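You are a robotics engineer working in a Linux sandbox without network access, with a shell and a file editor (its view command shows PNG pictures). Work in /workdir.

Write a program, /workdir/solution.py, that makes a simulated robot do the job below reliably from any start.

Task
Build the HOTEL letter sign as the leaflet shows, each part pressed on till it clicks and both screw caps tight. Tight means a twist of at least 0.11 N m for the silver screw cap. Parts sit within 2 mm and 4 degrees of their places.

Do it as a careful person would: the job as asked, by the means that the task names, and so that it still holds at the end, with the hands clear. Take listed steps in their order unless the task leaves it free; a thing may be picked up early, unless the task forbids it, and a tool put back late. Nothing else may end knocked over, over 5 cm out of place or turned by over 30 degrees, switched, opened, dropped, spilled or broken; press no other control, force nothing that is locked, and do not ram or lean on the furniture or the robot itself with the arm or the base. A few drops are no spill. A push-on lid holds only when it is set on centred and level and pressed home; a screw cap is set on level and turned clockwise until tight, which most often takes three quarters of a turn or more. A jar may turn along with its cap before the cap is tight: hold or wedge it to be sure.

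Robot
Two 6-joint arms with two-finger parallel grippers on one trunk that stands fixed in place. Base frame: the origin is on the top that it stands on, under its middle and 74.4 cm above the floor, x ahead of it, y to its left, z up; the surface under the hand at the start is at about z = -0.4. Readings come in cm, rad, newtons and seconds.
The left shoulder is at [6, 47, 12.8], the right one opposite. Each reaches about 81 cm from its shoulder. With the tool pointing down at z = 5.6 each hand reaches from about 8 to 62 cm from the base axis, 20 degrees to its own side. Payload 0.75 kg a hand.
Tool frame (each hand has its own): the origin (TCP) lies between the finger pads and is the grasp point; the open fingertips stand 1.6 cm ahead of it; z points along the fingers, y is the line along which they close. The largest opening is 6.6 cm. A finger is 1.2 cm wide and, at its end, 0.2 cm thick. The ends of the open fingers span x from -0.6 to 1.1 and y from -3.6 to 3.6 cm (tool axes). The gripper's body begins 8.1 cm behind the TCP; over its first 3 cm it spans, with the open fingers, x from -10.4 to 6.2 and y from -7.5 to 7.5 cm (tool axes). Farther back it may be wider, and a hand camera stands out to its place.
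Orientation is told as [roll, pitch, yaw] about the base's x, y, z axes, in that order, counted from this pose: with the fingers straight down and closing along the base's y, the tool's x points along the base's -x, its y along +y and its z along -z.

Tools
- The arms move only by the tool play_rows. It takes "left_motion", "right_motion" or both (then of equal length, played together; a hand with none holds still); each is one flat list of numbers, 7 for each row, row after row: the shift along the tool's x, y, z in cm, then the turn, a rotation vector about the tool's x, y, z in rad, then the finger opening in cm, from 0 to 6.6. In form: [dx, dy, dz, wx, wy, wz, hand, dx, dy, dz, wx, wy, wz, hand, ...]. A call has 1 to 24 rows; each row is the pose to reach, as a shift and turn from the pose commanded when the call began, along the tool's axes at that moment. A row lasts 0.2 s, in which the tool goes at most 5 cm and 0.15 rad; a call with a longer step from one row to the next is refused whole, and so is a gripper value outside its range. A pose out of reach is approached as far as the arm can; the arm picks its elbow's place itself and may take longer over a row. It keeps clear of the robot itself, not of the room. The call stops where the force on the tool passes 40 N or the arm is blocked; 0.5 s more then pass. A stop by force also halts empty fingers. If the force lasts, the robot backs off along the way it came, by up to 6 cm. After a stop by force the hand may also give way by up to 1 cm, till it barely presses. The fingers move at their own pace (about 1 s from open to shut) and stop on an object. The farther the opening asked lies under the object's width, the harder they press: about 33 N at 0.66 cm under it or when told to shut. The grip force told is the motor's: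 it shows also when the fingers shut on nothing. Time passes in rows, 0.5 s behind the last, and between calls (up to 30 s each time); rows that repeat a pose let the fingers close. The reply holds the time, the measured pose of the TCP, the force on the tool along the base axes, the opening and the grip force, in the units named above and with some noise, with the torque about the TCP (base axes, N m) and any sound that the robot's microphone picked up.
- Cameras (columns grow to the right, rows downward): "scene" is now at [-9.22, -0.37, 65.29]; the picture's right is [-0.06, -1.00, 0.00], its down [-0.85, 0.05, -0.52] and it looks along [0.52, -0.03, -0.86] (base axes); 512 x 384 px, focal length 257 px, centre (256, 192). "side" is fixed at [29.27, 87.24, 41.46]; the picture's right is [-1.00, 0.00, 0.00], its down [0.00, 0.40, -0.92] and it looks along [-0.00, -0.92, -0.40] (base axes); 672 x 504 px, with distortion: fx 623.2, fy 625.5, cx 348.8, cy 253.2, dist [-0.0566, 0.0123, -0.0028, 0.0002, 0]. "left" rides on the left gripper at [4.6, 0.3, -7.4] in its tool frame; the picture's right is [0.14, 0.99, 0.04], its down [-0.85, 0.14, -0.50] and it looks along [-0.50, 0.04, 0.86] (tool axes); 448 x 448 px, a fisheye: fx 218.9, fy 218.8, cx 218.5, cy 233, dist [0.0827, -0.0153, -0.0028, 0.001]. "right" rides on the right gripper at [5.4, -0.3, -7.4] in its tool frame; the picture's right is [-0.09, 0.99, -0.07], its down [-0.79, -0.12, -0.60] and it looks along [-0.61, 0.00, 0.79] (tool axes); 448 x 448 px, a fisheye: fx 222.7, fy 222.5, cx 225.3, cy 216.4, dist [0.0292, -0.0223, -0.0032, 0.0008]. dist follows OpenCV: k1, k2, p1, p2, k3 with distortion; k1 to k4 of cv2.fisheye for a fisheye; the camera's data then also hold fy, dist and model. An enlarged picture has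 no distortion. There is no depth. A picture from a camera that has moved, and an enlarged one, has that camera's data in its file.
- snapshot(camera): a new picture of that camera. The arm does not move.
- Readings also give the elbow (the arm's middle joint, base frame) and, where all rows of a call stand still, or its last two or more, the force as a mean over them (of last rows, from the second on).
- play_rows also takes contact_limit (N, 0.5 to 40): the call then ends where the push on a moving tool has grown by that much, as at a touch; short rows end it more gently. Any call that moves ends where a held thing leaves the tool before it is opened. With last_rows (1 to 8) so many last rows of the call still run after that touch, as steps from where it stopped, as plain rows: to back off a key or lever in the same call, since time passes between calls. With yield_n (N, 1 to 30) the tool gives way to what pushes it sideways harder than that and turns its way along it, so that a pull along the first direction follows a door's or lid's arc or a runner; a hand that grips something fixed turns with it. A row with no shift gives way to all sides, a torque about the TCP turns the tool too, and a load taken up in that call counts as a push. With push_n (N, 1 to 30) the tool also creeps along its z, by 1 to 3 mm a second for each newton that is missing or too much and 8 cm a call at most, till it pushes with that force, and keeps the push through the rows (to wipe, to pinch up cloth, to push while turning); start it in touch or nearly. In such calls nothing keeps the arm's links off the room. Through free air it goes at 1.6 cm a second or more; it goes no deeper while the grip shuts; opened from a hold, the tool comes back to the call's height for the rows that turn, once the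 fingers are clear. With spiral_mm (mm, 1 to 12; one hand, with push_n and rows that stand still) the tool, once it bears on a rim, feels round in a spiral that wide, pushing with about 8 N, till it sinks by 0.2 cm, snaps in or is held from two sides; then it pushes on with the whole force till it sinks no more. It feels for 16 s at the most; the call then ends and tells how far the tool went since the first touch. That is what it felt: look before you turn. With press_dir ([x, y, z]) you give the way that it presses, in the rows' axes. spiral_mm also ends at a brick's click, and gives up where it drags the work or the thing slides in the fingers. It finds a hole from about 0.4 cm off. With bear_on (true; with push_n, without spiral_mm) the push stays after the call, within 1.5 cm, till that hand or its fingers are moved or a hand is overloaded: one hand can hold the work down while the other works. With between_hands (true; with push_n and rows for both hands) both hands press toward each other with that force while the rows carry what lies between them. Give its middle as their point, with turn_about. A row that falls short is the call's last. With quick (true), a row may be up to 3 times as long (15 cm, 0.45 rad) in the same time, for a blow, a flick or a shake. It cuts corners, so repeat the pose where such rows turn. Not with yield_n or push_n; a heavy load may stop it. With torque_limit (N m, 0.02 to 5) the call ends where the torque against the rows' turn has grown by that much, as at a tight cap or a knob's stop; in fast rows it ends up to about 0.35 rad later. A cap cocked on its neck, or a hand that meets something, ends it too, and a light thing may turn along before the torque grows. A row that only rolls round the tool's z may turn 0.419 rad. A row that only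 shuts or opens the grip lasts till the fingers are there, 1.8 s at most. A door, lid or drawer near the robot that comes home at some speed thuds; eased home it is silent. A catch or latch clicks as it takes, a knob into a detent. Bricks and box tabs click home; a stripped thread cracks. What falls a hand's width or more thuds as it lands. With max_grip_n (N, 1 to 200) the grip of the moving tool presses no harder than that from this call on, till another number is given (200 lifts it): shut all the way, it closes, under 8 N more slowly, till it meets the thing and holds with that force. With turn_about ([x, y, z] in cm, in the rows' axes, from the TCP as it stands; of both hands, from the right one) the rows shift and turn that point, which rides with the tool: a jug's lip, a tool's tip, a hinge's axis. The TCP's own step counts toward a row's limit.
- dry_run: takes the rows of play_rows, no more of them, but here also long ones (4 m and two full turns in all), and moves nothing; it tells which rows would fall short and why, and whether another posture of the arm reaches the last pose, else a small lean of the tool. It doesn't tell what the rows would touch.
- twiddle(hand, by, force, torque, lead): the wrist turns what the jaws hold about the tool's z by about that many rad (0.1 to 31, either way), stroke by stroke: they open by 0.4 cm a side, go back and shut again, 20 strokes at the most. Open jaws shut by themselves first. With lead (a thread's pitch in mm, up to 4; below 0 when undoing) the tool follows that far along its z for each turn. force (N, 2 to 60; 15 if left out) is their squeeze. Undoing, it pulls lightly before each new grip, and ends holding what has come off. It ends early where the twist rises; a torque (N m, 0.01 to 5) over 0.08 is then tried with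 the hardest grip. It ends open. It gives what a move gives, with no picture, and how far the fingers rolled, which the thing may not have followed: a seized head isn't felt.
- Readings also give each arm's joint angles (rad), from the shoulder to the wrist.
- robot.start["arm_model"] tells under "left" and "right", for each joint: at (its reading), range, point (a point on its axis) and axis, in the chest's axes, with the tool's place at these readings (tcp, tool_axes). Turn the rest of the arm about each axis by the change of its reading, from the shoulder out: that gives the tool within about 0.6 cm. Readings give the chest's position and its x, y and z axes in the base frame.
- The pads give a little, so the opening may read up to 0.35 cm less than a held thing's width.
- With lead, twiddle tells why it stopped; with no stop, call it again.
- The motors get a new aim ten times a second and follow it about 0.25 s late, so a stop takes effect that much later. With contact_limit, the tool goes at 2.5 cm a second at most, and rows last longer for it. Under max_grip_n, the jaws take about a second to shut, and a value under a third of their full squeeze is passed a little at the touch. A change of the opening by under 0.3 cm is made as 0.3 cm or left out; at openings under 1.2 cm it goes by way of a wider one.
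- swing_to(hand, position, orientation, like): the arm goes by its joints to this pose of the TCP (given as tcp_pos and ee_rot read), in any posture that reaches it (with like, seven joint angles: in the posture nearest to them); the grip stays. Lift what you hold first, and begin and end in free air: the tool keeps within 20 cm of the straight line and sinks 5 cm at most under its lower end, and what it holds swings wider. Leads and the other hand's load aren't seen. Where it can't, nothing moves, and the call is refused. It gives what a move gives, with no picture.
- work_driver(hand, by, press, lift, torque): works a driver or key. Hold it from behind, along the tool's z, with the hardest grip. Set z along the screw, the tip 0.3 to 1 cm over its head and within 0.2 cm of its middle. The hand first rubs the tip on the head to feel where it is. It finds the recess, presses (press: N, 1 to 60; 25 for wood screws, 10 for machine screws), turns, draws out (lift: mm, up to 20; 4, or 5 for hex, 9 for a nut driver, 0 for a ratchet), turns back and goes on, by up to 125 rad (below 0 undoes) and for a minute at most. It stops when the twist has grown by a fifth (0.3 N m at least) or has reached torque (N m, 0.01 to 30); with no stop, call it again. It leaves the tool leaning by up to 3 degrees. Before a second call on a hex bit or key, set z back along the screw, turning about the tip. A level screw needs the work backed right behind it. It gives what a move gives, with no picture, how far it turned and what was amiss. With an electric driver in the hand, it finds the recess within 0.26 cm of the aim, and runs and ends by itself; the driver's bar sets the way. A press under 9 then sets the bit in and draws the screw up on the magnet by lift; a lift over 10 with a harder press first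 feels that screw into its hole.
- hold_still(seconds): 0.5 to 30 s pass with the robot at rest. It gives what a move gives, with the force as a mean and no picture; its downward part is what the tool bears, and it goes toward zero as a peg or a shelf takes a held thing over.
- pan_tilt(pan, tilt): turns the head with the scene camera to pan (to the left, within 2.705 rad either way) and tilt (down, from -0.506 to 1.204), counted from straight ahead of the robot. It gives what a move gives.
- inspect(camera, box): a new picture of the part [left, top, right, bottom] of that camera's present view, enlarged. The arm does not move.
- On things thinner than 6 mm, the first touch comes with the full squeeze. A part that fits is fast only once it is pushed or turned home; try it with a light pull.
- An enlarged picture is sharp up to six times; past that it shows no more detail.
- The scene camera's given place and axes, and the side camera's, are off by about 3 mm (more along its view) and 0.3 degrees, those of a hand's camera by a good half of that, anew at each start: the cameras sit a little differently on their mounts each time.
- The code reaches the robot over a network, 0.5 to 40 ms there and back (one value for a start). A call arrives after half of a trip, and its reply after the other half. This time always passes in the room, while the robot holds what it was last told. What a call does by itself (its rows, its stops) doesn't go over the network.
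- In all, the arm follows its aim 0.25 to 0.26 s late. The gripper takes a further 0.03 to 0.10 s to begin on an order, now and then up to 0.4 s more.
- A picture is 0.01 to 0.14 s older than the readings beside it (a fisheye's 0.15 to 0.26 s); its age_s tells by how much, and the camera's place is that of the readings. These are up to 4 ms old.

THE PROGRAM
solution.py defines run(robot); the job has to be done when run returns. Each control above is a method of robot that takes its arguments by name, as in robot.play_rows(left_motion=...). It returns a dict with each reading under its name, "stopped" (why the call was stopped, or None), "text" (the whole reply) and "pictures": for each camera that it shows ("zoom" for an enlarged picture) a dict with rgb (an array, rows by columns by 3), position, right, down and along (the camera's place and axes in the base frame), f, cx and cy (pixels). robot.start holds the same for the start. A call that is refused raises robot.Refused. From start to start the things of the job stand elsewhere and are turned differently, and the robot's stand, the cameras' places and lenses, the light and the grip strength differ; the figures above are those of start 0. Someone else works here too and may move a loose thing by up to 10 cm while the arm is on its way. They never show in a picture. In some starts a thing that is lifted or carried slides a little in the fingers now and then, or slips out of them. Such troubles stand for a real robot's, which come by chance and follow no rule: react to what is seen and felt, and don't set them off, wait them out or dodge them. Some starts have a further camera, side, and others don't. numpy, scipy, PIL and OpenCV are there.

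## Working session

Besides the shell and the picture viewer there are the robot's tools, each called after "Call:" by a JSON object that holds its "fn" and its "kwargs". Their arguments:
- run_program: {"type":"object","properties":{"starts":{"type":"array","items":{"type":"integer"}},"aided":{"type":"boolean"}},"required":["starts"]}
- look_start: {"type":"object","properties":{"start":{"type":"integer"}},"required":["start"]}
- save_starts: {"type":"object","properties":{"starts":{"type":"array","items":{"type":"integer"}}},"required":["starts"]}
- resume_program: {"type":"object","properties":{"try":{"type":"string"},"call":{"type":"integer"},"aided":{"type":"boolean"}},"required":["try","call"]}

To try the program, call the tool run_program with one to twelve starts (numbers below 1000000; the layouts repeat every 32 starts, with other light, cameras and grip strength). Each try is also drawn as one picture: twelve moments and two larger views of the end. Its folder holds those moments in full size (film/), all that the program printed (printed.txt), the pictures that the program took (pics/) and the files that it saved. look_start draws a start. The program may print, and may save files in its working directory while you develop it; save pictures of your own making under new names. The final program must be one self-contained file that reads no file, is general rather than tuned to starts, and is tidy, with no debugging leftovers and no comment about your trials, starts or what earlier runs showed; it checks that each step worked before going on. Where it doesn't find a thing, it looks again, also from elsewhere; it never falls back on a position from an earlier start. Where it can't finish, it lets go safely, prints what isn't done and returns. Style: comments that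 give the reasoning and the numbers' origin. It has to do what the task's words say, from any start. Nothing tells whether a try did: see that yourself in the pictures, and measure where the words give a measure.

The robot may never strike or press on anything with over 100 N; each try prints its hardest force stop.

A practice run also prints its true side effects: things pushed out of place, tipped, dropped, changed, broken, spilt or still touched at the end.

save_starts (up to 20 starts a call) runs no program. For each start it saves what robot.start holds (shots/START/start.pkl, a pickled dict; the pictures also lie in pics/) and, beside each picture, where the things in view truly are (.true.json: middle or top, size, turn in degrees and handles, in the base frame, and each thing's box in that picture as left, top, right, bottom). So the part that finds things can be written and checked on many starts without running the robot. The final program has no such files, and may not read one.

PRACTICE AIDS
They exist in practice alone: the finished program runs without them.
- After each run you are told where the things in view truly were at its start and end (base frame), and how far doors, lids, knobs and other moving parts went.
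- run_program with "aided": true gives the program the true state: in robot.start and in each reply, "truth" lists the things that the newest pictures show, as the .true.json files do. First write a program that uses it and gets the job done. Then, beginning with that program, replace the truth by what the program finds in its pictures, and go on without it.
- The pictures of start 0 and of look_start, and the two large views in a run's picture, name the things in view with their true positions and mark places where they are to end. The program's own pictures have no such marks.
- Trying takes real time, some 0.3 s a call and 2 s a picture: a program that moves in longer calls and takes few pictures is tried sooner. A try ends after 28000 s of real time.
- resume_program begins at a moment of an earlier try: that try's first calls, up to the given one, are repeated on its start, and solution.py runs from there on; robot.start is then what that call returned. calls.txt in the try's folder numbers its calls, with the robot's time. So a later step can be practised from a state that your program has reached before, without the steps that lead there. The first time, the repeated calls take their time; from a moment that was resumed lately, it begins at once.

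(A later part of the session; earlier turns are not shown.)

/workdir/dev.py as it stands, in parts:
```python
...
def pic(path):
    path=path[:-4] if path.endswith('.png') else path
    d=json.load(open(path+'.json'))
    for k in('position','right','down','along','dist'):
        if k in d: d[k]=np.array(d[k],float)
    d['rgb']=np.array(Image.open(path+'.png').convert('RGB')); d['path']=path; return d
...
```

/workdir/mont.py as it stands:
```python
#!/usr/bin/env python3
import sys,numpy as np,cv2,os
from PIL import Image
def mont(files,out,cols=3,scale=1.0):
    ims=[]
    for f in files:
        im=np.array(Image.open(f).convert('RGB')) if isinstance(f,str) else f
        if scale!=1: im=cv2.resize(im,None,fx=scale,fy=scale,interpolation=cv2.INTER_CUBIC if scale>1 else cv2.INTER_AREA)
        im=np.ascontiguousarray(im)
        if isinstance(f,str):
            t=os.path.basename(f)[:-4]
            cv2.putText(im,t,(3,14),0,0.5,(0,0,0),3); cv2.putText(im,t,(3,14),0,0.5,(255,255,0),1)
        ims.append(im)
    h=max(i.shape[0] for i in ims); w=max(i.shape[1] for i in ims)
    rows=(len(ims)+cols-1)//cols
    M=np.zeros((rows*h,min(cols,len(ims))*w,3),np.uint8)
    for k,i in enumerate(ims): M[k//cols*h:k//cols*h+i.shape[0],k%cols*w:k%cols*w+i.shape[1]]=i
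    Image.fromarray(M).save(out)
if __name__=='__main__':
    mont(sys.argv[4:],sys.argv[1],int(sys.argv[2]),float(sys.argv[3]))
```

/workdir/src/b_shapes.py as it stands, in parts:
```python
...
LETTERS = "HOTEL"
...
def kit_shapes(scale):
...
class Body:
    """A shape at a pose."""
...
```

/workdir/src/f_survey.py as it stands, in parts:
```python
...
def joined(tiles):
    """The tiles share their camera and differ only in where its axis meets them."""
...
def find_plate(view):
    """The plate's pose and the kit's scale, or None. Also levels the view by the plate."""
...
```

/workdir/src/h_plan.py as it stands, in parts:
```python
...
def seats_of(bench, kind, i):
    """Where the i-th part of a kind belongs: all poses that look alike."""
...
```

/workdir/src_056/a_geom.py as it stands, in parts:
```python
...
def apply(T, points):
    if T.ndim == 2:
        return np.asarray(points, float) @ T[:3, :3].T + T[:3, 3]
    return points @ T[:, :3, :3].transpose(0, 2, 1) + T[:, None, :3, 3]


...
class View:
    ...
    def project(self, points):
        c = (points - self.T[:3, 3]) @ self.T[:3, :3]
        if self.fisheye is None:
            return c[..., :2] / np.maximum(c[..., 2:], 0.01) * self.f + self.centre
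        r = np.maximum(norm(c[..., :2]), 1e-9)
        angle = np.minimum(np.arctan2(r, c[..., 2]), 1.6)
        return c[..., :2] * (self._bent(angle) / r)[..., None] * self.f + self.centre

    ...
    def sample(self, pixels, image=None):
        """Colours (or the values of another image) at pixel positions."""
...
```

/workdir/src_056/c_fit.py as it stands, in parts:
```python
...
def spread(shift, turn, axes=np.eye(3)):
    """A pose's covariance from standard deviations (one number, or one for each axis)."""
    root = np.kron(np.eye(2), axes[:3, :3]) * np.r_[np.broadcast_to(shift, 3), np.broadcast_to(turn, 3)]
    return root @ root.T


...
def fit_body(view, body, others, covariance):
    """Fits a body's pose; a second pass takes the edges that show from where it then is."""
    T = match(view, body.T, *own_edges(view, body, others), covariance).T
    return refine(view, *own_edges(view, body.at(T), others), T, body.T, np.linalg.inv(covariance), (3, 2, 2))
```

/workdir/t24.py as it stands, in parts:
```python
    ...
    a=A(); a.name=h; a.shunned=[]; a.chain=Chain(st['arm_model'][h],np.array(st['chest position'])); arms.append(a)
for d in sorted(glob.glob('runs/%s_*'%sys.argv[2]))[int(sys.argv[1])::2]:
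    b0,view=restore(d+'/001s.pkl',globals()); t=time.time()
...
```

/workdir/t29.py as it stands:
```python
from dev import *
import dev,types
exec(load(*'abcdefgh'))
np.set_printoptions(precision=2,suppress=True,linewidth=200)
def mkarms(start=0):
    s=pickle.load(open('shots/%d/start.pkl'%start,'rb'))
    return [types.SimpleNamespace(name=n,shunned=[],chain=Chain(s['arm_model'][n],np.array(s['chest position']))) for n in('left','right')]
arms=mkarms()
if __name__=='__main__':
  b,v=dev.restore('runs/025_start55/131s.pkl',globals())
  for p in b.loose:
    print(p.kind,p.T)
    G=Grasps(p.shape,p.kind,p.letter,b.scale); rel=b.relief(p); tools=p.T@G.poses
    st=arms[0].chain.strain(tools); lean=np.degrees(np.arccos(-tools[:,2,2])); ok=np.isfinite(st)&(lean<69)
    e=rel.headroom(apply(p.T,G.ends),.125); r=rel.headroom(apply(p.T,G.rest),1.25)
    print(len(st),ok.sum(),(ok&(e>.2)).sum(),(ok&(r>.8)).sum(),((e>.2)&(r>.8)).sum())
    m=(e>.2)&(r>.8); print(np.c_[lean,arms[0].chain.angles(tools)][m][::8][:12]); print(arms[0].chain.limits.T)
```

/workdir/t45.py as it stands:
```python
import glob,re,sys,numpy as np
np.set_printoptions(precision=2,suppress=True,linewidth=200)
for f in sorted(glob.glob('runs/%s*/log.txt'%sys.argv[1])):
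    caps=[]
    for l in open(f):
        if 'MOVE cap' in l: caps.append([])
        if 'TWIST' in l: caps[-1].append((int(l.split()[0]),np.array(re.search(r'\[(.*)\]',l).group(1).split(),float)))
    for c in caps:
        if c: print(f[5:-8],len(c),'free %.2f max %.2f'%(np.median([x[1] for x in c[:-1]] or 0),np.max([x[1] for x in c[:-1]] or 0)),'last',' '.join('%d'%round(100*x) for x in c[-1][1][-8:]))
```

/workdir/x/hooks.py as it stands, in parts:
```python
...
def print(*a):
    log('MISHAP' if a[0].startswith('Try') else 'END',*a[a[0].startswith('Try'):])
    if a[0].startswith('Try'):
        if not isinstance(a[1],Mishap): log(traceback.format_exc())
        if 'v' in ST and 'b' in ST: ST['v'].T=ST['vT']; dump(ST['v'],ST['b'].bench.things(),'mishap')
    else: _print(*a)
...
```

Call:
{"fn": "run_program", "kwargs": {"starts": [190,191,192,193,194,195,196,197,198,199,200,201]}}

```text
start 190: the program ran to its end; ended at 1528 s after 906 calls; force stops 0; side effects: none; picture: runs/057_start190/film.png
truly, at the start (base frame, cm): grey light module middle [47.3, 32.6, 1.1], turned -119.0 degrees; grey light module middle [45.7, 19.3, 1.1], turned 134.0 degrees; grey light module middle [49.8, 10.4, 1.1], turned 132.0 degrees; grey light module middle [51.3, -9.4, 1.1], turned -128.0 degrees; grey light module middle [52.0, -3.2, 1.1], turned -77.0 degrees; white letter h block middle [40.9, 11.2, 1.7], turned 57.0 degrees; white letter o block middle [40.0, -4.1, 1.7], turned 130.0 degrees; white letter t block middle [40.5, 4.0, 1.7], turned 78.0 degrees; white letter e block middle [53.5, 25.7, 1.4], turned 21.0 degrees; white letter l block middle [35.8, 23.5, 1.7], turned -37.0 degrees; yellow letter h face middle [42.7, -21.7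, 0.9], turned 84.0 degrees; yellow letter o face middle [40.9, -13.0, 0.9], turned -90.0 degrees; yellow letter t face middle [42.4, -30.6, 0.9], turned 98.0 degrees; yellow letter e face middle [43.9, -38.5, 0.9], turned -76.0 degrees; yellow letter l face middle [27.8, -35.4, 0.9], turned -53.0 degrees; red light bar middle [50.6, -25.8, 1.0], turned -82.0 degrees
truly, at the end (base frame, cm): grey light module middle [29.7, -11.4, 1.8], turned -84.0 degrees; grey light module middle [27.3, 11.4, 1.8], turned 95.0 degrees; grey light module middle [29.1, -5.6, 1.8], turned -84.0 degrees; grey light module middle [30.5, -19.1, 1.8], turned 96.0 degrees; grey light module middle [28.1, 3.8, 1.8], turned 96.0 degrees; white letter h block middle [27.5, 9.6, 2.9], turned 95.0 degrees; white letter o block middle [28.3, 2.0, 2.9], turned 96.0 degrees; white letter t block middle [29.1, -5.6, 2.9], turned -84.0 degrees; white letter e block middle [29.9, -13.2, 2.9], turned -84.0 degrees; white letter l block middle [30.7, -20.9, 2.9], turned -84.0 degrees; yellow letter h face middle [27.5, 9.6, 4.3], turned 95.0 degrees; yellow letter o face middle [28.3, 2.0, 4.3], turned -84.0 degrees; yellow letter t face middle [29.1, -5.6, 4.3], turned -84.0 degrees; yellow letter e face middle [29.9, -13.2, 4.3], turned -84.0 degrees; yellow letter l face middle [30.7, -20.9, 4.3], turned -84.0 degrees; red light bar middle [23.0, -6.3, 1.9], turned 96.0 degrees
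Trying anew: the part isn't in its seat
Trying anew: the part isn't in its seat
Trying anew: the part has to come out again
Trying anew: the part has to come out again
Trying anew: stopped in row 7 (right hand): the held thing left the tool; the commanded pose is now the measured one
Cap 1 is tight at 0.22 N m.
Cap 2 is tight at 0.24 N m.
The sign is built.

start 191: the program ran to its end; ended at 1398 s after 787 calls; force stops 0; side effects: none; picture: runs/057_start191/film.png
truly, at the start (base frame, cm): grey light module middle [52.8, 28.3, 0.5], turned -116.0 degrees; grey light module middle [45.7, 22.8, 1.4], turned 10.0 degrees; grey light module middle [44.4, 12.5, 1.4], turned 64.0 degrees; grey light module middle [45.8, 4.9, 1.4], turned 117.0 degrees; grey light module middle [48.0, -4.6, 1.4], turned 7.0 degrees; white letter h block middle [38.5, 7.4, 1.9], turned 91.0 degrees; white letter o block middle [36.0, 33.6, 1.9], turned -156.0 degrees; white letter t block middle [48.0, 35.2, 1.9], turned -132.0 degrees; white letter e block middle [38.6, 17.4, 1.9], turned 174.0 degrees; white letter l block middle [40.3, -0.6, 1.9], turned -73.0 degrees; yellow letter h face middle [38.8, -8.7, 1.1], turned -96.0 degrees; yellow letter o face middle [35.3, -36.8, 1.1], turned -92.0 degrees; yellow letter t face middle [40.0, -18.0, 1.1], turned -6.0 degrees; yellow letter e face middle [17.6, -31.3, 1.1], turned 97.0 degrees; yellow letter l face middle [39.2, -26.9, 1.1], turned 86.0 degrees; red light bar middle [47.9, -16.5, 1.2], turned -80.0 degrees
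truly, at the end (base frame, cm): grey light module middle [26.8, -6.5, 2.0], turned 92.0 degrees; grey light module middle [26.6, -0.8, 2.0], turned -89.0 degrees; grey light module middle [26.3, 15.7, 2.0], turned 91.0 degrees; grey light module middle [26.5, 8.3, 2.0], turned -89.0 degrees; grey light module middle [26.9, -13.9, 2.0], turned 91.0 degrees; white letter h block middle [26.4, 14.0, 3.1], turned 92.0 degrees; white letter o block middle [26.5, 6.6, 3.1], turned -88.0 degrees; white letter t block middle [26.6, -0.8, 3.1], turned -88.0 degrees; white letter e block middle [26.8, -8.2, 3.1], turned -87.0 degrees; white letter l block middle [26.9, -15.6, 3.1], turned -88.0 degrees; yellow letter h face middle [26.4, 14.0, 4.4], turned -88.0 degrees; yellow letter o face middle [26.5, 6.6, 4.4], turned -88.0 degrees; yellow letter t face middle [26.6, -0.8, 4.4], turned -88.0 degrees; yellow letter e face middle [26.8, -8.2, 4.4], turned -86.0 degrees; yellow letter l face middle [26.9, -15.6, 4.4], turned -88.0 degrees; red light bar middle [20.8, -0.9, 2.1], turned 91.0 degrees
Cap 1 is tight at 0.24 N m.
Cap 2 is tight at 0.19 N m.
The sign is built.

start 192: the program ran to its end; ended at 1493 s after 820 calls; force stops 0; side effects: none; picture: runs/057_start192/film.png
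truly, at the start (base frame, cm): grey light module middle [46.6, 34.3, 1.0], turned -18.0 degrees; grey light module middle [42.9, 20.0, 1.1], turned -127.0 degrees; grey light module middle [44.8, 12.8, 1.0], turned 153.0 degrees; grey light module middle [44.3, 6.9, 1.0], turned -95.0 degrees; grey light module middle [45.4, -1.7, 1.0], turned -111.0 degrees; white letter h block middle [38.3, -3.4, 1.7], turned 92.0 degrees; white letter o block middle [32.5, 23.4, 1.7], turned 166.0 degrees; white letter t block middle [37.3, 38.5, 0.8], turned -76.0 degrees; white letter e block middle [36.1, 5.5, 1.7], turned 102.0 degrees; white letter l block middle [36.2, 14.1, 1.7], turned -54.0 degrees; yellow letter h face middle [37.9, -42.2, 0.5], turned -175.0 degrees; yellow letter o face middle [38.3, -11.6, 0.9], turned -89.0 degrees; yellow letter t face middle [24.0, -34.4, 0.9], turned -59.0 degrees; yellow letter e face middle [28.6, -42.5, 0.5], turned 111.0 degrees; yellow letter l face middle [42.5, -21.4, 0.9], turned 94.0 degrees; red light bar middle [48.6, -16.6, 1.2], turned 91.0 degrees
truly, at the end (base frame, cm): grey light module middle [24.8, 6.1, 1.8], turned -85.0 degrees; grey light module middle [24.2, 13.5, 1.8], turned -85.0 degrees; grey light module middle [25.6, -3.0, 1.8], turned -84.0 degrees; grey light module middle [26.8, -16.1, 1.8], turned 95.0 degrees; grey light module middle [26.1, -8.7, 1.8], turned 95.0 degrees; white letter h block middle [24.3, 11.8, 2.9], turned -85.0 degrees; white letter o block middle [25.0, 4.4, 2.9], turned -84.0 degrees; white letter t block middle [25.6, -3.0, 2.9], turned -84.0 degrees; white letter e block middle [26.3, -10.4, 2.9], turned -85.0 degrees; white letter l block middle [27.0, -17.8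, 2.9], turned -85.0 degrees; yellow letter h face middle [24.3, 11.8, 4.1], turned -85.0 degrees; yellow letter o face middle [25.0, 4.4, 4.1], turned -85.0 degrees; yellow letter t face middle [25.6, -3.0, 4.1], turned -84.0 degrees; yellow letter e face middle [26.3, -10.4, 4.1], turned -85.0 degrees; yellow letter l face middle [27.0, -17.8, 4.1], turned -85.0 degrees; red light bar middle [19.8, -3.6, 1.9], turned 95.0 degrees
Cap 1 is tight at 0.20 N m.
Cap 2 is tight at 0.20 N m.
The sign is built.

start 193: the program ran to its end; ended at 1716 s after 963 calls; force stops 0; side effects: none; picture: runs/057_start193/film.png
truly, at the start (base frame, cm): grey light module middle [50.1, 25.4, 1.0], turned 109.0 degrees; grey light module middle [41.7, 15.7, 1.0], turned -76.0 degrees; grey light module middle [46.6, 7.0, 1.0], turned -76.0 degrees; grey light module middle [47.0, 13.5, 1.0], turned -95.0 degrees; grey light module middle [49.9, -8.5, 1.0], turned -135.0 degrees; white letter h block middle [40.9, 2.6, 1.7], turned -53.0 degrees; white letter o block middle [41.4, -6.1, 1.7], turned -73.0 degrees; white letter t block middle [43.6, 30.6, 1.7], turned 82.0 degrees; white letter e block middle [37.0, 22.4, 1.7], turned 176.0 degrees; white letter l block middle [40.5, 9.2, 1.7], turned -95.0 degrees; yellow letter h face middle [38.0, -15.2, 0.9], turned 9.0 degrees; yellow letter o face middle [44.9, -39.7, 0.9], turned -69.0 degrees; yellow letter t face middle [42.3, -31.2, 0.9], turned 108.0 degrees; yellow letter e face middle [41.6, -24.4, 0.9], turned 102.0 degrees; yellow letter l face middle [25.5, -39.8, 0.9], turned -62.0 degrees; red light bar middle [51.2, -21.4, 1.0], turned -94.0 degrees
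truly, at the end (base frame, cm): grey light module middle [28.1, 2.6, 1.8], turned -89.0 degrees; grey light module middle [27.9, 10.1, 1.8], turned 91.0 degrees; grey light module middle [28.5, -19.9, 1.8], turned 91.0 degrees; grey light module middle [28.3, -12.4, 1.8], turned 91.0 degrees; grey light module middle [28.2, -6.7, 1.8], turned 91.0 degrees; white letter h block middle [28.0, 8.3, 2.9], turned 91.0 degrees; white letter o block middle [28.1, 0.8, 2.9], turned -89.0 degrees; white letter t block middle [28.2, -6.7, 2.9], turned -89.0 degrees; white letter e block middle [28.4, -14.2, 2.9], turned -89.0 degrees; white letter l block middle [28.5, -21.7, 2.9], turned -89.0 degrees; yellow letter h face middle [28.0, 8.3, 4.2], turned -90.0 degrees; yellow letter o face middle [28.1, 0.8, 4.2], turned -89.0 degrees; yellow letter t face middle [28.2, -6.7, 4.2], turned -89.0 degrees; yellow letter e face middle [28.4, -14.2, 4.2], turned -89.0 degrees; yellow letter l face middle [28.5, -21.7, 4.2], turned -89.0 degrees; red light bar middle [22.3, -6.8, 1.9], turned -89.0 degrees
Trying anew: the part has just been moved
Cap 1 is tight at 0.12 N m.
Cap 2 is tight at 0.21 N m.
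The sign is built.

start 194: the program ran to its end; ended at 1667 s after 914 calls; force stops 0; side effects: none; picture: runs/057_start194/film.png
truly, at the start (base frame, cm): grey light module middle [49.6, 26.7, 0.9], turned 20.0 degrees; grey light module middle [50.2, 19.0, 1.1], turned -8.0 degrees; grey light module middle [53.0, 9.7, 0.9], turned -176.0 degrees; grey light module middle [52.8, -0.3, 0.9], turned 93.0 degrees; grey light module middle [51.7, -6.0, 0.9], turned -81.0 degrees; white letter h block middle [42.3, 2.9, 1.6], turned 93.0 degrees; white letter o block middle [42.7, -5.0, 1.6], turned 160.0 degrees; white letter t block middle [39.2, 30.2, 1.6], turned 132.0 degrees; white letter e block middle [42.3, 18.3, 1.6], turned -14.0 degrees; white letter l block middle [41.1, 9.9, 1.6], turned 97.0 degrees; yellow letter h face middle [46.2, -42.9, 0.5], turned 80.0 degrees; yellow letter o face middle [25.5, -39.5, 0.9], turned -105.0 degrees; yellow letter t face middle [41.9, -20.2, 0.9], turned 92.0 degrees; yellow letter e face middle [42.5, -28.7, 0.9], turned 81.0 degrees; yellow letter l face middle [44.5, -11.6, 0.9], turned 98.0 degrees; red light bar middle [51.9, -18.2, 1.2], turned -80.0 degrees
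truly, at the end (base frame, cm): grey light module middle [30.9, -5.5, 1.7], turned 92.0 degrees; grey light module middle [30.2, 10.6, 1.7], turned 93.0 degrees; grey light module middle [30.5, 3.4, 1.7], turned -87.0 degrees; grey light module middle [31.2, -11.0, 1.7], turned -88.0 degrees; grey light module middle [31.5, -18.2, 1.7], turned 93.0 degrees; white letter h block middle [30.2, 8.9, 2.8], turned -86.0 degrees; white letter o block middle [30.6, 1.7, 2.8], turned 92.0 degrees; white letter t block middle [30.9, -5.5, 2.8], turned -88.0 degrees; white letter e block middle [31.2, -12.7, 2.8], turned -88.0 degrees; white letter l block middle [31.6, -19.9, 2.8], turned -87.0 degrees; yellow letter h face middle [30.2, 8.9, 4.0], turned -86.0 degrees; yellow letter o face middle [30.6, 1.7, 4.0], turned -87.0 degrees; yellow letter t face middle [30.9, -5.5, 4.0], turned -88.0 degrees; yellow letter e face middle [31.2, -12.7, 4.0], turned -88.0 degrees; yellow letter l face middle [31.6, -19.9, 4.0], turned -87.0 degrees; red light bar middle [25.2, -5.8, 1.8], turned -87.0 degrees
Cap 1 is tight at 0.12 N m.
Cap 2 is tight at 0.20 N m.
The sign is built.

start 195: the program ran to its end; ended at 1445 s after 837 calls; force stops 0; side effects: none; picture: runs/057_start195/film.png
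truly, at the start (base frame, cm): grey light module middle [51.7, 33.0, 0.8], turned -18.0 degrees; grey light module middle [50.9, 20.5, 0.8], turned 17.0 degrees; grey light module middle [50.6, 13.9, 0.8], turned 136.0 degrees; grey light module middle [48.6, 6.7, 0.8], turned 91.0 degrees; grey light module middle [49.7, 3.0, 0.8], turned -156.0 degrees; white letter h block middle [40.1, 27.5, 1.4], turned 98.0 degrees; white letter o block middle [40.2, 9.4, 1.4], turned -108.0 degrees; white letter t block middle [34.9, 36.6, 1.4], turned -64.0 degrees; white letter e block middle [42.5, 19.0, 1.4], turned -98.0 degrees; white letter l block middle [39.4, 1.4, 1.4], turned 84.0 degrees; yellow letter h face middle [36.1, -32.3, 0.6], turned 67.0 degrees; yellow letter o face middle [39.7, -6.0, 0.6], turned -110.0 degrees; yellow letter t face middle [38.4, -22.2, 0.6], turned 132.0 degrees; yellow letter e face middle [22.8, -36.0, 0.6], turned -51.0 degrees; yellow letter l face middle [40.0, -13.4, 0.6], turned -97.0 degrees; red light bar middle [47.6, -9.4, 0.7], turned -87.0 degrees
truly, at the end (base frame, cm): grey light module middle [28.0, -11.9, 1.5], turned -92.0 degrees; grey light module middle [29.0, 17.6, 1.5], turned -92.0 degrees; grey light module middle [28.8, 10.2, 1.5], turned -93.0 degrees; grey light module middle [28.5, 1.1, 1.5], turned -93.0 degrees; grey light module middle [28.3, -4.5, 1.5], turned -93.0 degrees; white letter h block middle [29.0, 15.9, 2.5], turned 88.0 degrees; white letter o block middle [28.7, 8.5, 2.5], turned -93.0 degrees; white letter t block middle [28.5, 1.1, 2.5], turned -94.0 degrees; white letter e block middle [28.2, -6.3, 2.5], turned -93.0 degrees; white letter l block middle [28.0, -13.7, 2.5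], turned -92.0 degrees; yellow letter h face middle [29.0, 15.9, 3.8], turned -92.0 degrees; yellow letter o face middle [28.7, 8.5, 3.8], turned 87.0 degrees; yellow letter t face middle [28.5, 1.1, 3.8], turned -94.0 degrees; yellow letter e face middle [28.2, -6.3, 3.8], turned -93.0 degrees; yellow letter l face middle [28.0, -13.7, 3.8], turned -92.0 degrees; red light bar middle [22.6, 1.3, 1.6], turned 88.0 degrees
Trying anew: the part isn't where it was
Trying anew: stopped in row 5 (left hand): the held thing left the tool; the commanded pose is now the measured one
Cap 1 is tight at 0.19 N m.
Cap 2 is tight at 0.16 N m.
The sign is built.

start 196: the program ran to its end; ended at 1469 s after 817 calls; force stops 0; side effects: none; picture: runs/057_start196/film.png
truly, at the start (base frame, cm): grey light module middle [41.5, 19.1, 1.4], turned 130.0 degrees; grey light module middle [50.5, 17.3, 1.4], turned 1.0 degrees; grey light module middle [50.6, 12.3, 1.4], turned -114.0 degrees; grey light module middle [50.3, 3.5, 1.4], turned 53.0 degrees; grey light module middle [50.2, -0.5, 1.4], turned 42.0 degrees; white letter h block middle [42.5, 3.8, 2.0], turned 12.0 degrees; white letter o block middle [43.9, -4.5, 2.0], turned 86.0 degrees; white letter t block middle [40.9, 32.9, 2.0], turned -176.0 degrees; white letter e block middle [51.5, 37.1, 1.2], turned -140.0 degrees; white letter l block middle [39.2, 11.4, 2.0], turned 116.0 degrees; yellow letter h face middle [46.1, -41.5, 1.0], turned -137.0 degrees; yellow letter o face middle [42.8, -19.3, 1.2], turned -79.0 degrees; yellow letter t face middle [41.8, -12.1, 1.2], turned 91.0 degrees; yellow letter e face middle [29.9, -40.8, 1.2], turned -67.0 degrees; yellow letter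 l face middle [44.9, -29.4, 1.2], turned -95.0 degrees; red light bar middle [50.8, -18.3, 1.3], turned -80.0 degrees
truly, at the end (base frame, cm): grey light module middle [29.0, 11.0, 2.1], turned 95.0 degrees; grey light module middle [31.8, -17.8, 2.1], turned -84.0 degrees; grey light module middle [29.7, 3.8, 2.1], turned -85.0 degrees; grey light module middle [31.1, -10.6, 2.1], turned -84.0 degrees; grey light module middle [30.6, -5.1, 2.1], turned -84.0 degrees; white letter h block middle [29.2, 9.3, 3.1], turned -84.0 degrees; white letter o block middle [29.9, 2.1, 3.1], turned -84.0 degrees; white letter t block middle [30.6, -5.1, 3.1], turned -85.0 degrees; white letter e block middle [31.3, -12.3, 3.1], turned -84.0 degrees; white letter l block middle [32.0, -19.5, 3.1], turned -84.0 degrees; yellow letter h face middle [29.2, 9.3, 4.4], turned 96.0 degrees; yellow letter o face middle [29.9, 2.1, 4.4], turned -84.0 degrees; yellow letter t face middle [30.6, -5.1, 4.4], turned -85.0 degrees; yellow letter e face middle [31.3, -12.3, 4.4], turned -84.0 degrees; yellow letter l face middle [32.0, -19.5, 4.4], turned -84.0 degrees; red light bar middle [24.8, -5.7, 2.2], turned 95.0 degrees
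Cap 2 is tight at 0.19 N m.
Cap 1 is tight at 0.18 N m.
The sign is built.

start 197: the program ran to its end; ended at 1382 s after 774 calls; force stops 0; side effects: none; picture: runs/057_start197/film.png
truly, at the start (base frame, cm): grey light module middle [41.1, 40.1, 1.0], turned -3.0 degrees; grey light module middle [50.9, 22.9, 1.1], turned 132.0 degrees; grey light module middle [45.4, 18.4, 1.0], turned -173.0 degrees; grey light module middle [48.8, 13.2, 1.1], turned 64.0 degrees; grey light module middle [51.1, -0.1, 1.0], turned -85.0 degrees; white letter h block middle [40.7, 10.7, 1.7], turned 112.0 degrees; white letter o block middle [42.3, 3.8, 1.7], turned -69.0 degrees; white letter t block middle [35.1, 39.7, 1.7], turned 93.0 degrees; white letter e block middle [38.0, 28.5, 1.7], turned 109.0 degrees; white letter l block middle [40.3, 19.1, 1.7], turned -57.0 degrees; yellow letter h face middle [46.2, -36.0, 0.9], turned -2.0 degrees; yellow letter o face middle [43.3, -4.1, 0.9], turned 120.0 degrees; yellow letter t face middle [29.1, -33.3, 0.9], turned 141.0 degrees; yellow letter e face middle [43.2, -14.7, 0.9], turned 114.0 degrees; yellow letter l face middle [44.0, -22.5, 0.9], turned 51.0 degrees; red light bar middle [50.3, -12.5, 1.2], turned 94.0 degrees
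truly, at the end (base frame, cm): grey light module middle [28.8, -4.3, 1.8], turned 93.0 degrees; grey light module middle [27.7, 18.9, 1.8], turned -87.0 degrees; grey light module middle [29.1, -12.0, 1.8], turned 93.0 degrees; grey light module middle [28.0, 11.2, 1.8], turned 93.0 degrees; grey light module middle [28.5, 1.6, 1.8], turned 93.0 degrees; white letter h block middle [27.8, 17.1, 2.9], turned 94.0 degrees; white letter o block middle [28.1, 9.4, 2.9], turned 94.0 degrees; white letter t block middle [28.5, 1.6, 2.9], turned -87.0 degrees; white letter e block middle [28.9, -6.1, 2.9], turned -87.0 degrees; white letter l block middle [29.2, -13.8, 2.9], turned -88.0 degrees; yellow letter h face middle [27.8, 17.1, 4.3], turned -86.0 degrees; yellow letter o face middle [28.1, 9.4, 4.3], turned -86.0 degrees; yellow letter t face middle [28.5, 1.6, 4.3], turned -87.0 degrees; yellow letter e face middle [28.9, -6.1, 4.3], turned -87.0 degrees; yellow letter l face middle [29.2, -13.8, 4.3], turned -88.0 degrees; red light bar middle [22.3, 1.4, 1.9], turned -87.0 degrees
Trying anew: the part isn't where it was
Cap 1 is tight at 0.24 N m.
Cap 2 is tight at 0.24 N m.
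The sign is built.

start 198: the program ran to its end; ended at 1454 s after 807 calls; force stops 0; side effects: none; picture: runs/057_start198/film.png
truly, at the start (base frame, cm): grey light module middle [48.8, 32.0, 0.9], turned -147.0 degrees; grey light module middle [49.8, 21.6, 1.0], turned 167.0 degrees; grey light module middle [50.1, 10.6, 1.0], turned -61.0 degrees; grey light module middle [47.4, 7.7, 0.9], turned -147.0 degrees; grey light module middle [53.0, -6.0, 0.9], turned 121.0 degrees; white letter h block middle [41.5, 5.1, 1.6], turned -162.0 degrees; white letter o block middle [41.3, 21.9, 1.6], turned -124.0 degrees; white letter t block middle [41.5, 13.5, 1.6], turned -91.0 degrees; white letter e block middle [45.1, -2.3, 1.6], turned -72.0 degrees; white letter l block middle [30.5, 34.2, 1.6], turned 14.0 degrees; yellow letter h face middle [47.2, -34.2, 0.8], turned -179.0 degrees; yellow letter o face middle [42.9, -12.3, 0.8], turned 88.0 degrees; yellow letter t face middle [45.8, -24.0, 0.8], turned 22.0 degrees; yellow letter e face middle [28.4, -39.5, 0.8], turned -174.0 degrees; yellow letter l face middle [36.9, -40.1, 0.8], turned -89.0 degrees; red light bar middle [50.3, -19.7, 1.1], turned 89.0 degrees
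truly, at the end (base frame, cm): grey light module middle [30.3, -10.4, 1.7], turned 95.0 degrees; grey light module middle [28.9, 5.0, 1.7], turned -84.0 degrees; grey light module middle [28.2, 12.7, 1.7], turned 96.0 degrees; grey light module middle [31.1, -18.1, 1.7], turned 96.0 degrees; grey light module middle [29.8, -4.5, 1.7], turned 96.0 degrees; white letter h block middle [28.3, 10.8, 2.8], turned -84.0 degrees; white letter o block middle [29.1, 3.1, 2.8], turned -85.0 degrees; white letter t block middle [29.8, -4.5, 2.8], turned -84.0 degrees; white letter e block middle [30.5, -12.2, 2.8], turned -84.0 degrees; white letter l block middle [31.2, -19.9, 2.8], turned -84.0 degrees; yellow letter h face middle [28.3, 10.8, 4.2], turned -84.0 degrees; yellow letter o face middle [29.1, 3.1, 4.2], turned 95.0 degrees; yellow letter t face middle [29.8, -4.5, 4.2], turned -84.0 degrees; yellow letter e face middle [30.5, -12.2, 4.2], turned -83.0 degrees; yellow letter l face middle [31.2, -19.9, 4.2], turned -84.0 degrees; red light bar middle [23.7, -5.1, 1.8], turned 95.0 degrees
Cap 1 is tight at 0.24 N m.
Cap 2 is tight at 0.18 N m.
The sign is built.

start 199: the program ran to its end; ended at 1418 s after 804 calls; force stops 0; side effects: none; picture: runs/057_start199/film.png
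truly, at the start (base frame, cm): grey light module middle [53.5, 33.4, 1.2], turned 80.0 degrees; grey light module middle [48.6, 21.5, 1.4], turned -122.0 degrees; grey light module middle [49.9, 15.6, 1.4], turned 18.0 degrees; grey light module middle [49.5, 6.8, 1.4], turned 0.0 degrees; grey light module middle [47.6, 1.4, 1.4], turned 168.0 degrees; white letter h block middle [42.2, 7.9, 2.0], turned 68.0 degrees; white letter o block middle [41.0, 15.8, 2.0], turned 81.0 degrees; white letter t block middle [55.9, 26.5, 1.7], turned 119.0 degrees; white letter e block middle [40.2, -1.9, 2.0], turned 91.0 degrees; white letter l block middle [40.5, 24.7, 2.0], turned -102.0 degrees; yellow letter h face middle [41.5, -26.7, 1.2], turned 37.0 degrees; yellow letter o face middle [45.0, -18.1, 1.2], turned 146.0 degrees; yellow letter t face middle [43.9, -37.4, 1.2], turned -77.0 degrees; yellow letter e face middle [39.8, -9.4, 1.2], turned -89.0 degrees; yellow letter l face middle [25.4, -32.9, 1.2], turned -103.0 degrees; red light bar middle [50.8, -17.1, 1.6], turned 92.0 degrees
truly, at the end (base frame, cm): grey light module middle [28.6, 15.2, 2.1], turned 92.0 degrees; grey light module middle [28.8, 7.7, 2.1], turned 93.0 degrees; grey light module middle [29.1, -1.5, 2.1], turned 92.0 degrees; grey light module middle [29.6, -14.7, 2.1], turned 92.0 degrees; grey light module middle [29.3, -7.2, 2.1], turned 92.0 degrees; white letter h block middle [28.6, 13.4, 3.2], turned 93.0 degrees; white letter o block middle [28.9, 5.9, 3.2], turned 93.0 degrees; white letter t block middle [29.1, -1.5, 3.2], turned -87.0 degrees; white letter e block middle [29.4, -9.0, 3.2], turned -87.0 degrees; white letter l block middle [29.6, -16.4, 3.2], turned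 -87.0 degrees; yellow letter h face middle [28.6, 13.4, 4.5], turned -86.0 degrees; yellow letter o face middle [28.9, 5.9, 4.5], turned -87.0 degrees; yellow letter t face middle [29.1, -1.5, 4.5], turned -87.0 degrees; yellow letter e face middle [29.4, -9.0, 4.5], turned -86.0 degrees; yellow letter l face middle [29.6, -16.4, 4.5], turned -87.0 degrees; red light bar middle [23.2, -1.7, 2.2], turned 92.0 degrees
Trying anew: the part has just been moved
Cap 1 is tight at 0.20 N m.
Cap 2 is tight at 0.20 N m.
The sign is built.

start 200: the program ran to its end; ended at 1220 s after 711 calls; force stops 0; side effects: none; picture: runs/057_start200/film.png
truly, at the start (base frame, cm): grey light module middle [58.2, 50.6, 1.6], turned 43.0 degrees; grey light module middle [56.0, 38.7, 1.6], turned 99.0 degrees; grey light module middle [54.3, 32.8, 1.6], turned -95.0 degrees; grey light module middle [55.4, 20.1, 1.6], turned -6.0 degrees; grey light module middle [50.2, 17.9, 1.6], turned -146.0 degrees; white letter h block middle [44.1, 26.5, 2.2], turned -97.0 degrees; white letter o block middle [42.5, 17.9, 2.2], turned -139.0 degrees; white letter t block middle [41.6, 52.9, 2.2], turned 137.0 degrees; white letter e block middle [44.3, 43.1, 2.2], turned -104.0 degrees; white letter l block middle [46.1, 35.2, 2.2], turned 89.0 degrees; yellow letter h face middle [43.8, 8.8, 1.4], turned 81.0 degrees; yellow letter o face middle [40.9, 0.5, 1.4], turned 61.0 degrees; yellow letter t face middle [34.5, -17.6, 1.4], turned -23.0 degrees; yellow letter e face middle [20.5, -14.2, 1.4], turned 134.0 degrees; yellow letter l face middle [40.1, -7.1, 1.4], turned -97.0 degrees; red light bar middle [51.4, 1.4, 1.7], turned 83.0 degrees
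truly, at the end (base frame, cm): grey light module middle [31.3, 18.5, 2.3], turned 85.0 degrees; grey light module middle [30.8, 12.8, 2.3], turned 85.0 degrees; grey light module middle [32.1, 27.8, 2.2], turned -94.0 degrees; grey light module middle [30.0, 5.3, 2.2], turned -95.0 degrees; grey light module middle [32.8, 35.3, 2.2], turned 86.0 degrees; white letter h block middle [32.7, 33.6, 3.3], turned -93.0 degrees; white letter o block middle [32.0, 26.0, 3.3], turned -94.0 degrees; white letter t block middle [31.3, 18.5, 3.3], turned -94.0 degrees; white letter e block middle [30.6, 11.0, 3.3], turned -95.0 degrees; white letter l block middle [29.9, 3.5, 3.3], turned -94.0 degrees; yellow letter h face middle [32.7, 33.6, 4.7], turned 87.0 degrees; yellow letter o face middle [32.0, 26.0, 4.7], turned -93.0 degrees; yellow letter t face middle [31.3, 18.5, 4.7], turned -94.0 degrees; yellow letter e face middle [30.6, 11.0, 4.7], turned -94.0 degrees; yellow letter l face middle [29.9, 3.5, 4.7], turned -94.0 degrees; red light bar middle [25.3, 19.1, 2.4], turned -95.0 degrees
Trying anew: a fitted part has come loose
Trying anew: a fitted part has come loose
Cap 2 is tight at 0.21 N m.
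Cap 1 is tight at 0.21 N m.
The sign is built.

start 201: the program ran to its end; ended at 1559 s after 848 calls; force stops 0; side effects: none; picture: runs/057_start201/film.png
truly, at the start (base frame, cm): grey light module middle [50.8, 19.1, 1.1], turned -6.0 degrees; grey light module middle [44.9, 19.5, 1.1], turned -85.0 degrees; grey light module middle [52.1, 12.6, 1.1], turned -99.0 degrees; grey light module middle [50.4, 4.5, 1.1], turned 137.0 degrees; grey light module middle [53.3, -3.9, 1.1], turned 177.0 degrees; white letter h block middle [42.9, 6.2, 1.8], turned 6.0 degrees; white letter o block middle [42.4, -1.9, 1.8], turned -85.0 degrees; white letter t block middle [47.4, 36.1, 1.7], turned -46.0 degrees; white letter e block middle [56.5, 32.7, 1.8], turned 104.0 degrees; white letter l block middle [44.5, 15.5, 1.8], turned 82.0 degrees; yellow letter h face middle [39.8, -25.8, 1.0], turned -91.0 degrees; yellow letter o face middle [43.3, -10.2, 1.0], turned -159.0 degrees; yellow letter t face middle [23.2, -33.3, 1.0], turned -145.0 degrees; yellow letter e face middle [41.9, -18.6, 1.0], turned 89.0 degrees; yellow letter l face middle [32.6, -36.1, 1.0], turned 165.0 degrees; red light bar middle [50.4, -18.5, 1.3], turned 66.0 degrees
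truly, at the end (base frame, cm): grey light module middle [31.3, 15.2, 1.9], turned -92.0 degrees; grey light module middle [30.0, -6.9, 1.9], turned -93.0 degrees; grey light module middle [30.9, 7.8, 1.9], turned -93.0 degrees; grey light module middle [30.4, -1.3, 1.9], turned -93.0 degrees; grey light module middle [29.6, -14.3, 1.9], turned 86.0 degrees; white letter h block middle [31.2, 13.5, 2.9], turned 88.0 degrees; white letter o block middle [30.8, 6.1, 2.9], turned -92.0 degrees; white letter t block middle [30.4, -1.3, 2.9], turned -93.0 degrees; white letter e block middle [29.9, -8.7, 2.9], turned -93.0 degrees; white letter l block middle [29.5, -16.1, 2.9], turned -94.0 degrees; yellow letter h face middle [31.2, 13.5, 4.2], turned 88.0 degrees; yellow letter o face middle [30.8, 6.1, 4.2], turned -92.0 degrees; yellow letter t face middle [30.4, -1.3, 4.2], turned -93.0 degrees; yellow letter e face middle [29.9, -8.7, 4.2], turned -93.0 degrees; yellow letter l face middle [29.5, -16.1, 4.2], turned -94.0 degrees; red light bar middle [24.5, -1.0, 2.0], turned -93.0 degrees
Trying anew: a fitted part has come loose
Cap 1 is tight at 0.19 N m.
Cap 2 is tight at 0.19 N m.
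The sign is built.
```

```bash
cd /workdir && export OMP_NUM_THREADS=1 OPENBLAS_NUM_THREADS=1; ls runs/057_start193 runs/057_start193/film; ls runs/057_start193/pics | tail -30 | tr '\n' ' '; for s in 190 191 192 193 194 195; do echo; echo $s; awk '{print $4}' runs/057_start$s/calls.txt | uniq -c | tail -46 | awk '{printf "%s%s ",$1,substr($2,1,1)}'; done; echo; for r in 036 041 043 044 045 050 055; do python3 t45.py $r; done | awk '{ if (($(NF-1)+$NF)/2 - 100*$5 < 17) print}'
```

```text
runs/057_start193:
calls.txt
film
film.png
pics
printed.txt
solution.py

runs/057_start193/film:
00_0s.png
01_76s.png
02_122s.png
03_196s.png
04_315s.png
05_441s.png
06_683s.png
07_885s.png
08_1096s.png
09_1286s.png
10_1506s.png
11_1716s.png
841_left.json 841_left.png 861_left.json 861_left.png 884_left.json 884_left.png 894_left.json 894_left.png 896_left.json 896_left.png 898_left.json 898_left.png 902_left.json 902_left.png 909_right.json 909_right.png 911_right.json 911_right.png 916_right.json 916_right.png 918_right.json 918_right.png 934_right.json 934_right.png 956_right.json 956_right.png 976_right.json 976_right.png 997_right.json 997_right.png 
190
1s 1p 1s 14p 1s 7p 1s 1p 1s 4p 1s 1p 1s 17p 1s 21p 1s 21p 1s 15p 1s 1p 1s 2p 1s 4p 1s 6p 1s 1p 1s 4p 1s 1p 1s 16p 1s 21p 1s 19p 1s 16p 1s 1p 1s 12i 
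191
1s 7p 1s 2p 1s 5p 1s 1p 1s 15p 1s 20p 1s 19p 1s 20p 1s 6p 1s 2p 1s 1p 1s 4p 1s 6p 1s 1p 1s 4p 1s 1p 1s 15p 1s 20p 1s 20p 1s 21p 1s 8p 1s 1p 1s 12i 
192
1s 1p 1s 4p 1s 1p 1s 14p 1s 20p 1s 20p 1s 20p 1s 14p 1s 1p 1s 1p 1s 3p 1s 6p 1s 1p 1s 5p 1s 1p 1s 15p 1s 19p 1s 20p 1s 19p 1s 21p 1s 5p 1s 2p 1s 12i 
193
1s 7p 1s 1p 1s 3p 1s 1p 1s 14p 1s 19p 1s 19p 1s 21p 1s 9p 1s 1p 1s 1p 1s 3p 1s 6p 1s 1p 1s 4p 1s 1p 1s 14p 1s 21p 1s 19p 1s 19p 1s 11p 1s 1p 1s 12i 
194
1s 3p 1s 1p 1s 15p 1s 19p 1s 19p 1s 19p 1s 19p 1s 9p 1s 1p 1s 1p 1s 3p 1s 6p 1s 2p 1s 5p 1s 2p 1s 17p 1s 21p 1s 21p 1s 21p 1s 22p 1s 9p 1s 1p 1s 12i 
195
1s 7p 1s 1p 1s 4p 1s 1p 1s 15p 1s 21p 1s 21p 1s 19p 1s 10p 1s 1p 1s 1p 1s 3p 1s 6p 1s 2p 1s 5p 1s 2p 1s 17p 1s 22p 1s 22p 1s 22p 1s 14p 1s 1p 1s 12i 
036_start135 6 free 0.06 max 0.26 last -2 -4 -3 -1 -1 0 -7 25
041_start133 5 free 0.06 max 0.28 last -3 -1 -5 -2 0 0 -8 31
043_start151 3 free 0.07 max 0.11 last 9 12 4 10 10 11 6 9
044_start156 5 free 0.07 max 0.26 last -4 1 -1 -4 -4 6 -2 27
044_start159 5 free 0.06 max 0.27 last -4 1 3 -2 -3 -2 -5 27
044_start161 5 free 0.07 max 0.22 last -7 -5 -1 -2 4 -2 4 29
044_start164 6 free 0.07 max 0.25 last -1 -5 -5 -1 -2 2 6 17
044_start165 5 free 0.08 max 0.29 last -3 -3 1 -3 -3 -3 -6 34
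050_start2062 6 free 0.06 max 0.25 last 1 -4 -5 0 -5 2 -2 26
```

View /workdir/runs/057_start193/film.png

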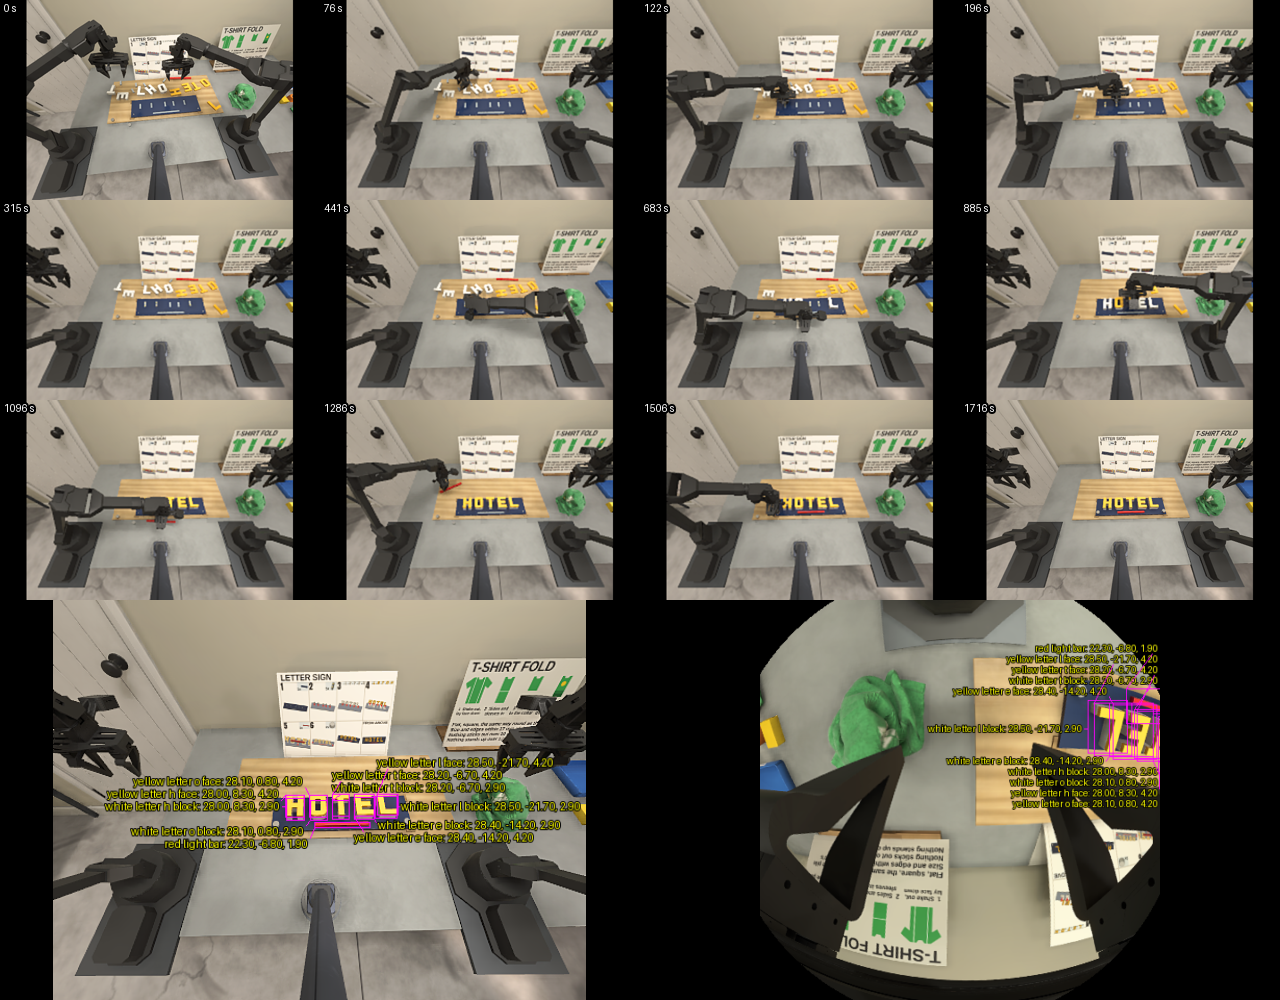

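```bash
cd /workdir && export OMP_NUM_THREADS=1 OPENBLAS_NUM_THREADS=1; sed -n 1,34p dev.py; ls runs/057_start193/pics | sort -n | tail -4; cat runs/057_start193/pics/$(ls runs/057_start193/pics | sort -n | grep json | tail -1)
```

```text
import json,glob,pickle,numpy as np,cv2,os
from PIL import Image
from mont import mont
np.set_printoptions(precision=3,suppress=True,linewidth=170)
def pic(path):
    path=path[:-4] if path.endswith('.png') else path
    d=json.load(open(path+'.json'))
    for k in('position','right','down','along','dist'):
        if k in d: d[k]=np.array(d[k],float)
    d['rgb']=np.array(Image.open(path+'.png').convert('RGB')); d['path']=path; return d
def truth(start):
    T={}
    for f in sorted(glob.glob(f'/workdir/shots/{start}/pics/*.true.json')):
        for t in json.load(open(f))['things']: T[(t['name'],tuple(t['centre']))]=t
    return list(T.values())
def save(n,im): Image.fromarray(np.clip(im,0,255).astype(np.uint8)).save('/workdir/v/'+n+'.png')
def stitch(tiles):
    cx=max(t['cx'] for t in tiles); cy=max(t['cy'] for t in tiles)
    W=int(max(cx-t['cx'] for t in tiles))+512; H=int(max(cy-t['cy'] for t in tiles))+384
    acc=np.zeros((H,W,4),np.float32)
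    for t in tiles:
        M=np.float32([[1,0,cx-t['cx']],[0,1,cy-t['cy']]])
        acc+=cv2.warpAffine(np.dstack([t['rgb'],np.ones((384,512))]).astype(np.float32),M,(W,H))
    d=dict(tiles[0]); d.update(cx=cx,cy=cy,rgb=(acc[...,:3]/np.maximum(acc[...,3:],1e-6)).astype(np.uint8)); return d
def load(*names):
    return '\n'.join(open(f).read() for f in sorted(glob.glob('/workdir/src/*.py')) if not names or os.path.basename(f)[0] in names)
def draw(view,pts,k=2,im=None,col=(255,0,0)):
    if im is None: im=cv2.resize(view.rgb,None,fx=k,fy=k,interpolation=cv2.INTER_CUBIC).clip(0,255).astype('u1')
    for u in (view.project(pts)+.5)*k-.5:
        if 0<=u[0]<im.shape[1]-1 and 0<=u[1]<im.shape[0]-1: im[int(u[1]):int(u[1])+2,int(u[0]):int(u[0])+2]=col
    return im
def surveys():
    for d in sorted(glob.glob('/workdir/runs/00[45]_*')):
        if d.endswith('005_start0'): continue
1022_zoom.json
1022_zoom.png
1023_zoom.json
1023_zoom.png
{"position": [-9.03, -0.01, 65.49], "right": [-0.0017, -1.0, 0.0], "down": [-0.8407, 0.0014, -0.5414], "along": [0.5414, -0.0009, -0.8407], "f": 1149.6, "cx": -388.7, "cy": -68.1, "age_s": 0.021}
```

```bash
cd /workdir && export OMP_NUM_THREADS=1 OPENBLAS_NUM_THREADS=1; cat > ends2.py <<'E'
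# hook-free runs: the last panorama of each run, and where the caps are fitted in it against their seats (mm)
from t29 import *
import t29,sys,types
ims=[]
for d in sorted(glob.glob('runs/%s_*'%sys.argv[1])):
    Z=sorted(glob.glob(d+'/pics/*_zoom.png'),key=lambda f:int(os.path.basename(f).split('_')[0])); N=[int(os.path.basename(f).split('_')[0]) for f in Z]
    n=next((i for i in range(1,len(N)) if N[i]!=N[i-1]+1),len(N))
    v=joined([pic(f) for f in Z[:n]]); T,k=find_plate(v); w=joined([pic(f) for f in Z[-n:]]); w.T=v.T
    sh=kit_shapes(k); b=types.SimpleNamespace(plate=Body(sh['plate',''],T),scale=k,seated=[])
    def fill():
        b.seated=[]
        for kind,cnt in(('block',5),('face',5),('bar',1),('cap',2)):
            for i in range(cnt):
                L=LETTERS[i] if cnt==5 else ''; p=Body(sh[kind,L],seats_of(b,kind,i)[0],kind,L); p.seat=i; b.seated.append(p)
    fill(); b.plate.T=fit_body(w,b.plate,b.seated,spread((.3,.3,.01),(1e-4,1e-4,.01))).T; fill()
    out=[]
    for p in b.seated[-2:]:
        f=fit_body(w,p,[b.plate],spread((.15,.15,.001),.01)); out.append('%.2f %s'%(f.score,np.round(10*(f.T-p.T)[:2,3],1)))
    print(d[9:],'plate moved',np.round(10*(b.plate.T-T)[:2,3],1),'caps',out)
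    y,x=np.mgrid[9:-8:170j,-24:24:480j]; im=np.uint8(w.sample(w.project(apply(b.plate.T,np.dstack([x,y,0*x])))))
    cv2.putText(im,d.split('start')[1],(3,16),0,.6,(0,255,0),2); ims.append(im)
mont(ims,'v/a.png',3,1)
E
python3 ends2.py 057 && echo ok
```

```text
start190 plate moved [0.2 0.4] caps ['0.96 [ 0.1 -0.2]', '0.91 [0.1 0.2]']
start191 plate moved [-0.7  0.4] caps ['0.93 [ 0.1 -0.1]', '0.99 [0.2 0.1]']
start192 plate moved [-0.1  0. ] caps ['0.94 [ 0.1 -0.1]', '0.93 [0.2 0.3]']
start193 plate moved [-0.8  1. ] caps ['0.89 [ 0.2 -0.1]', '0.89 [0.2 0.2]']
start194 plate moved [-1.1 -0.4] caps ['0.94 [ 0.2 -0.2]', '0.92 [0.2 0.3]']
start195 plate moved [1.3 1.2] caps ['0.98 [ 0.2 -0.3]', '0.99 [0.2 0. ]']
start196 plate moved [-1.1  0.7] caps ['0.88 [ 0.3 -0.1]', '0.93 [0.2 0.2]']
start197 plate moved [-0.8 -0.1] caps ['0.96 [ 0.2 -0.1]', '0.96 [0.2 0.2]']
start198 plate moved [-0.8 -0.4] caps ['0.80 [ 0.1 -0.1]', '0.84 [0.3 0.2]']
start199 plate moved [-0.7  0.6] caps ['0.95 [ 0.2 -0.2]', '0.97 [0.2 0.2]']
start200 plate moved [-0.6 -0.8] caps ['0.83 [ 0.2 -0.4]', '0.95 [0.2 0.5]']
start201 plate moved [-1. -1.] caps ['0.90 [ 0.2 -0.1]', '0.98 [0.3 0.3]']
ok
```

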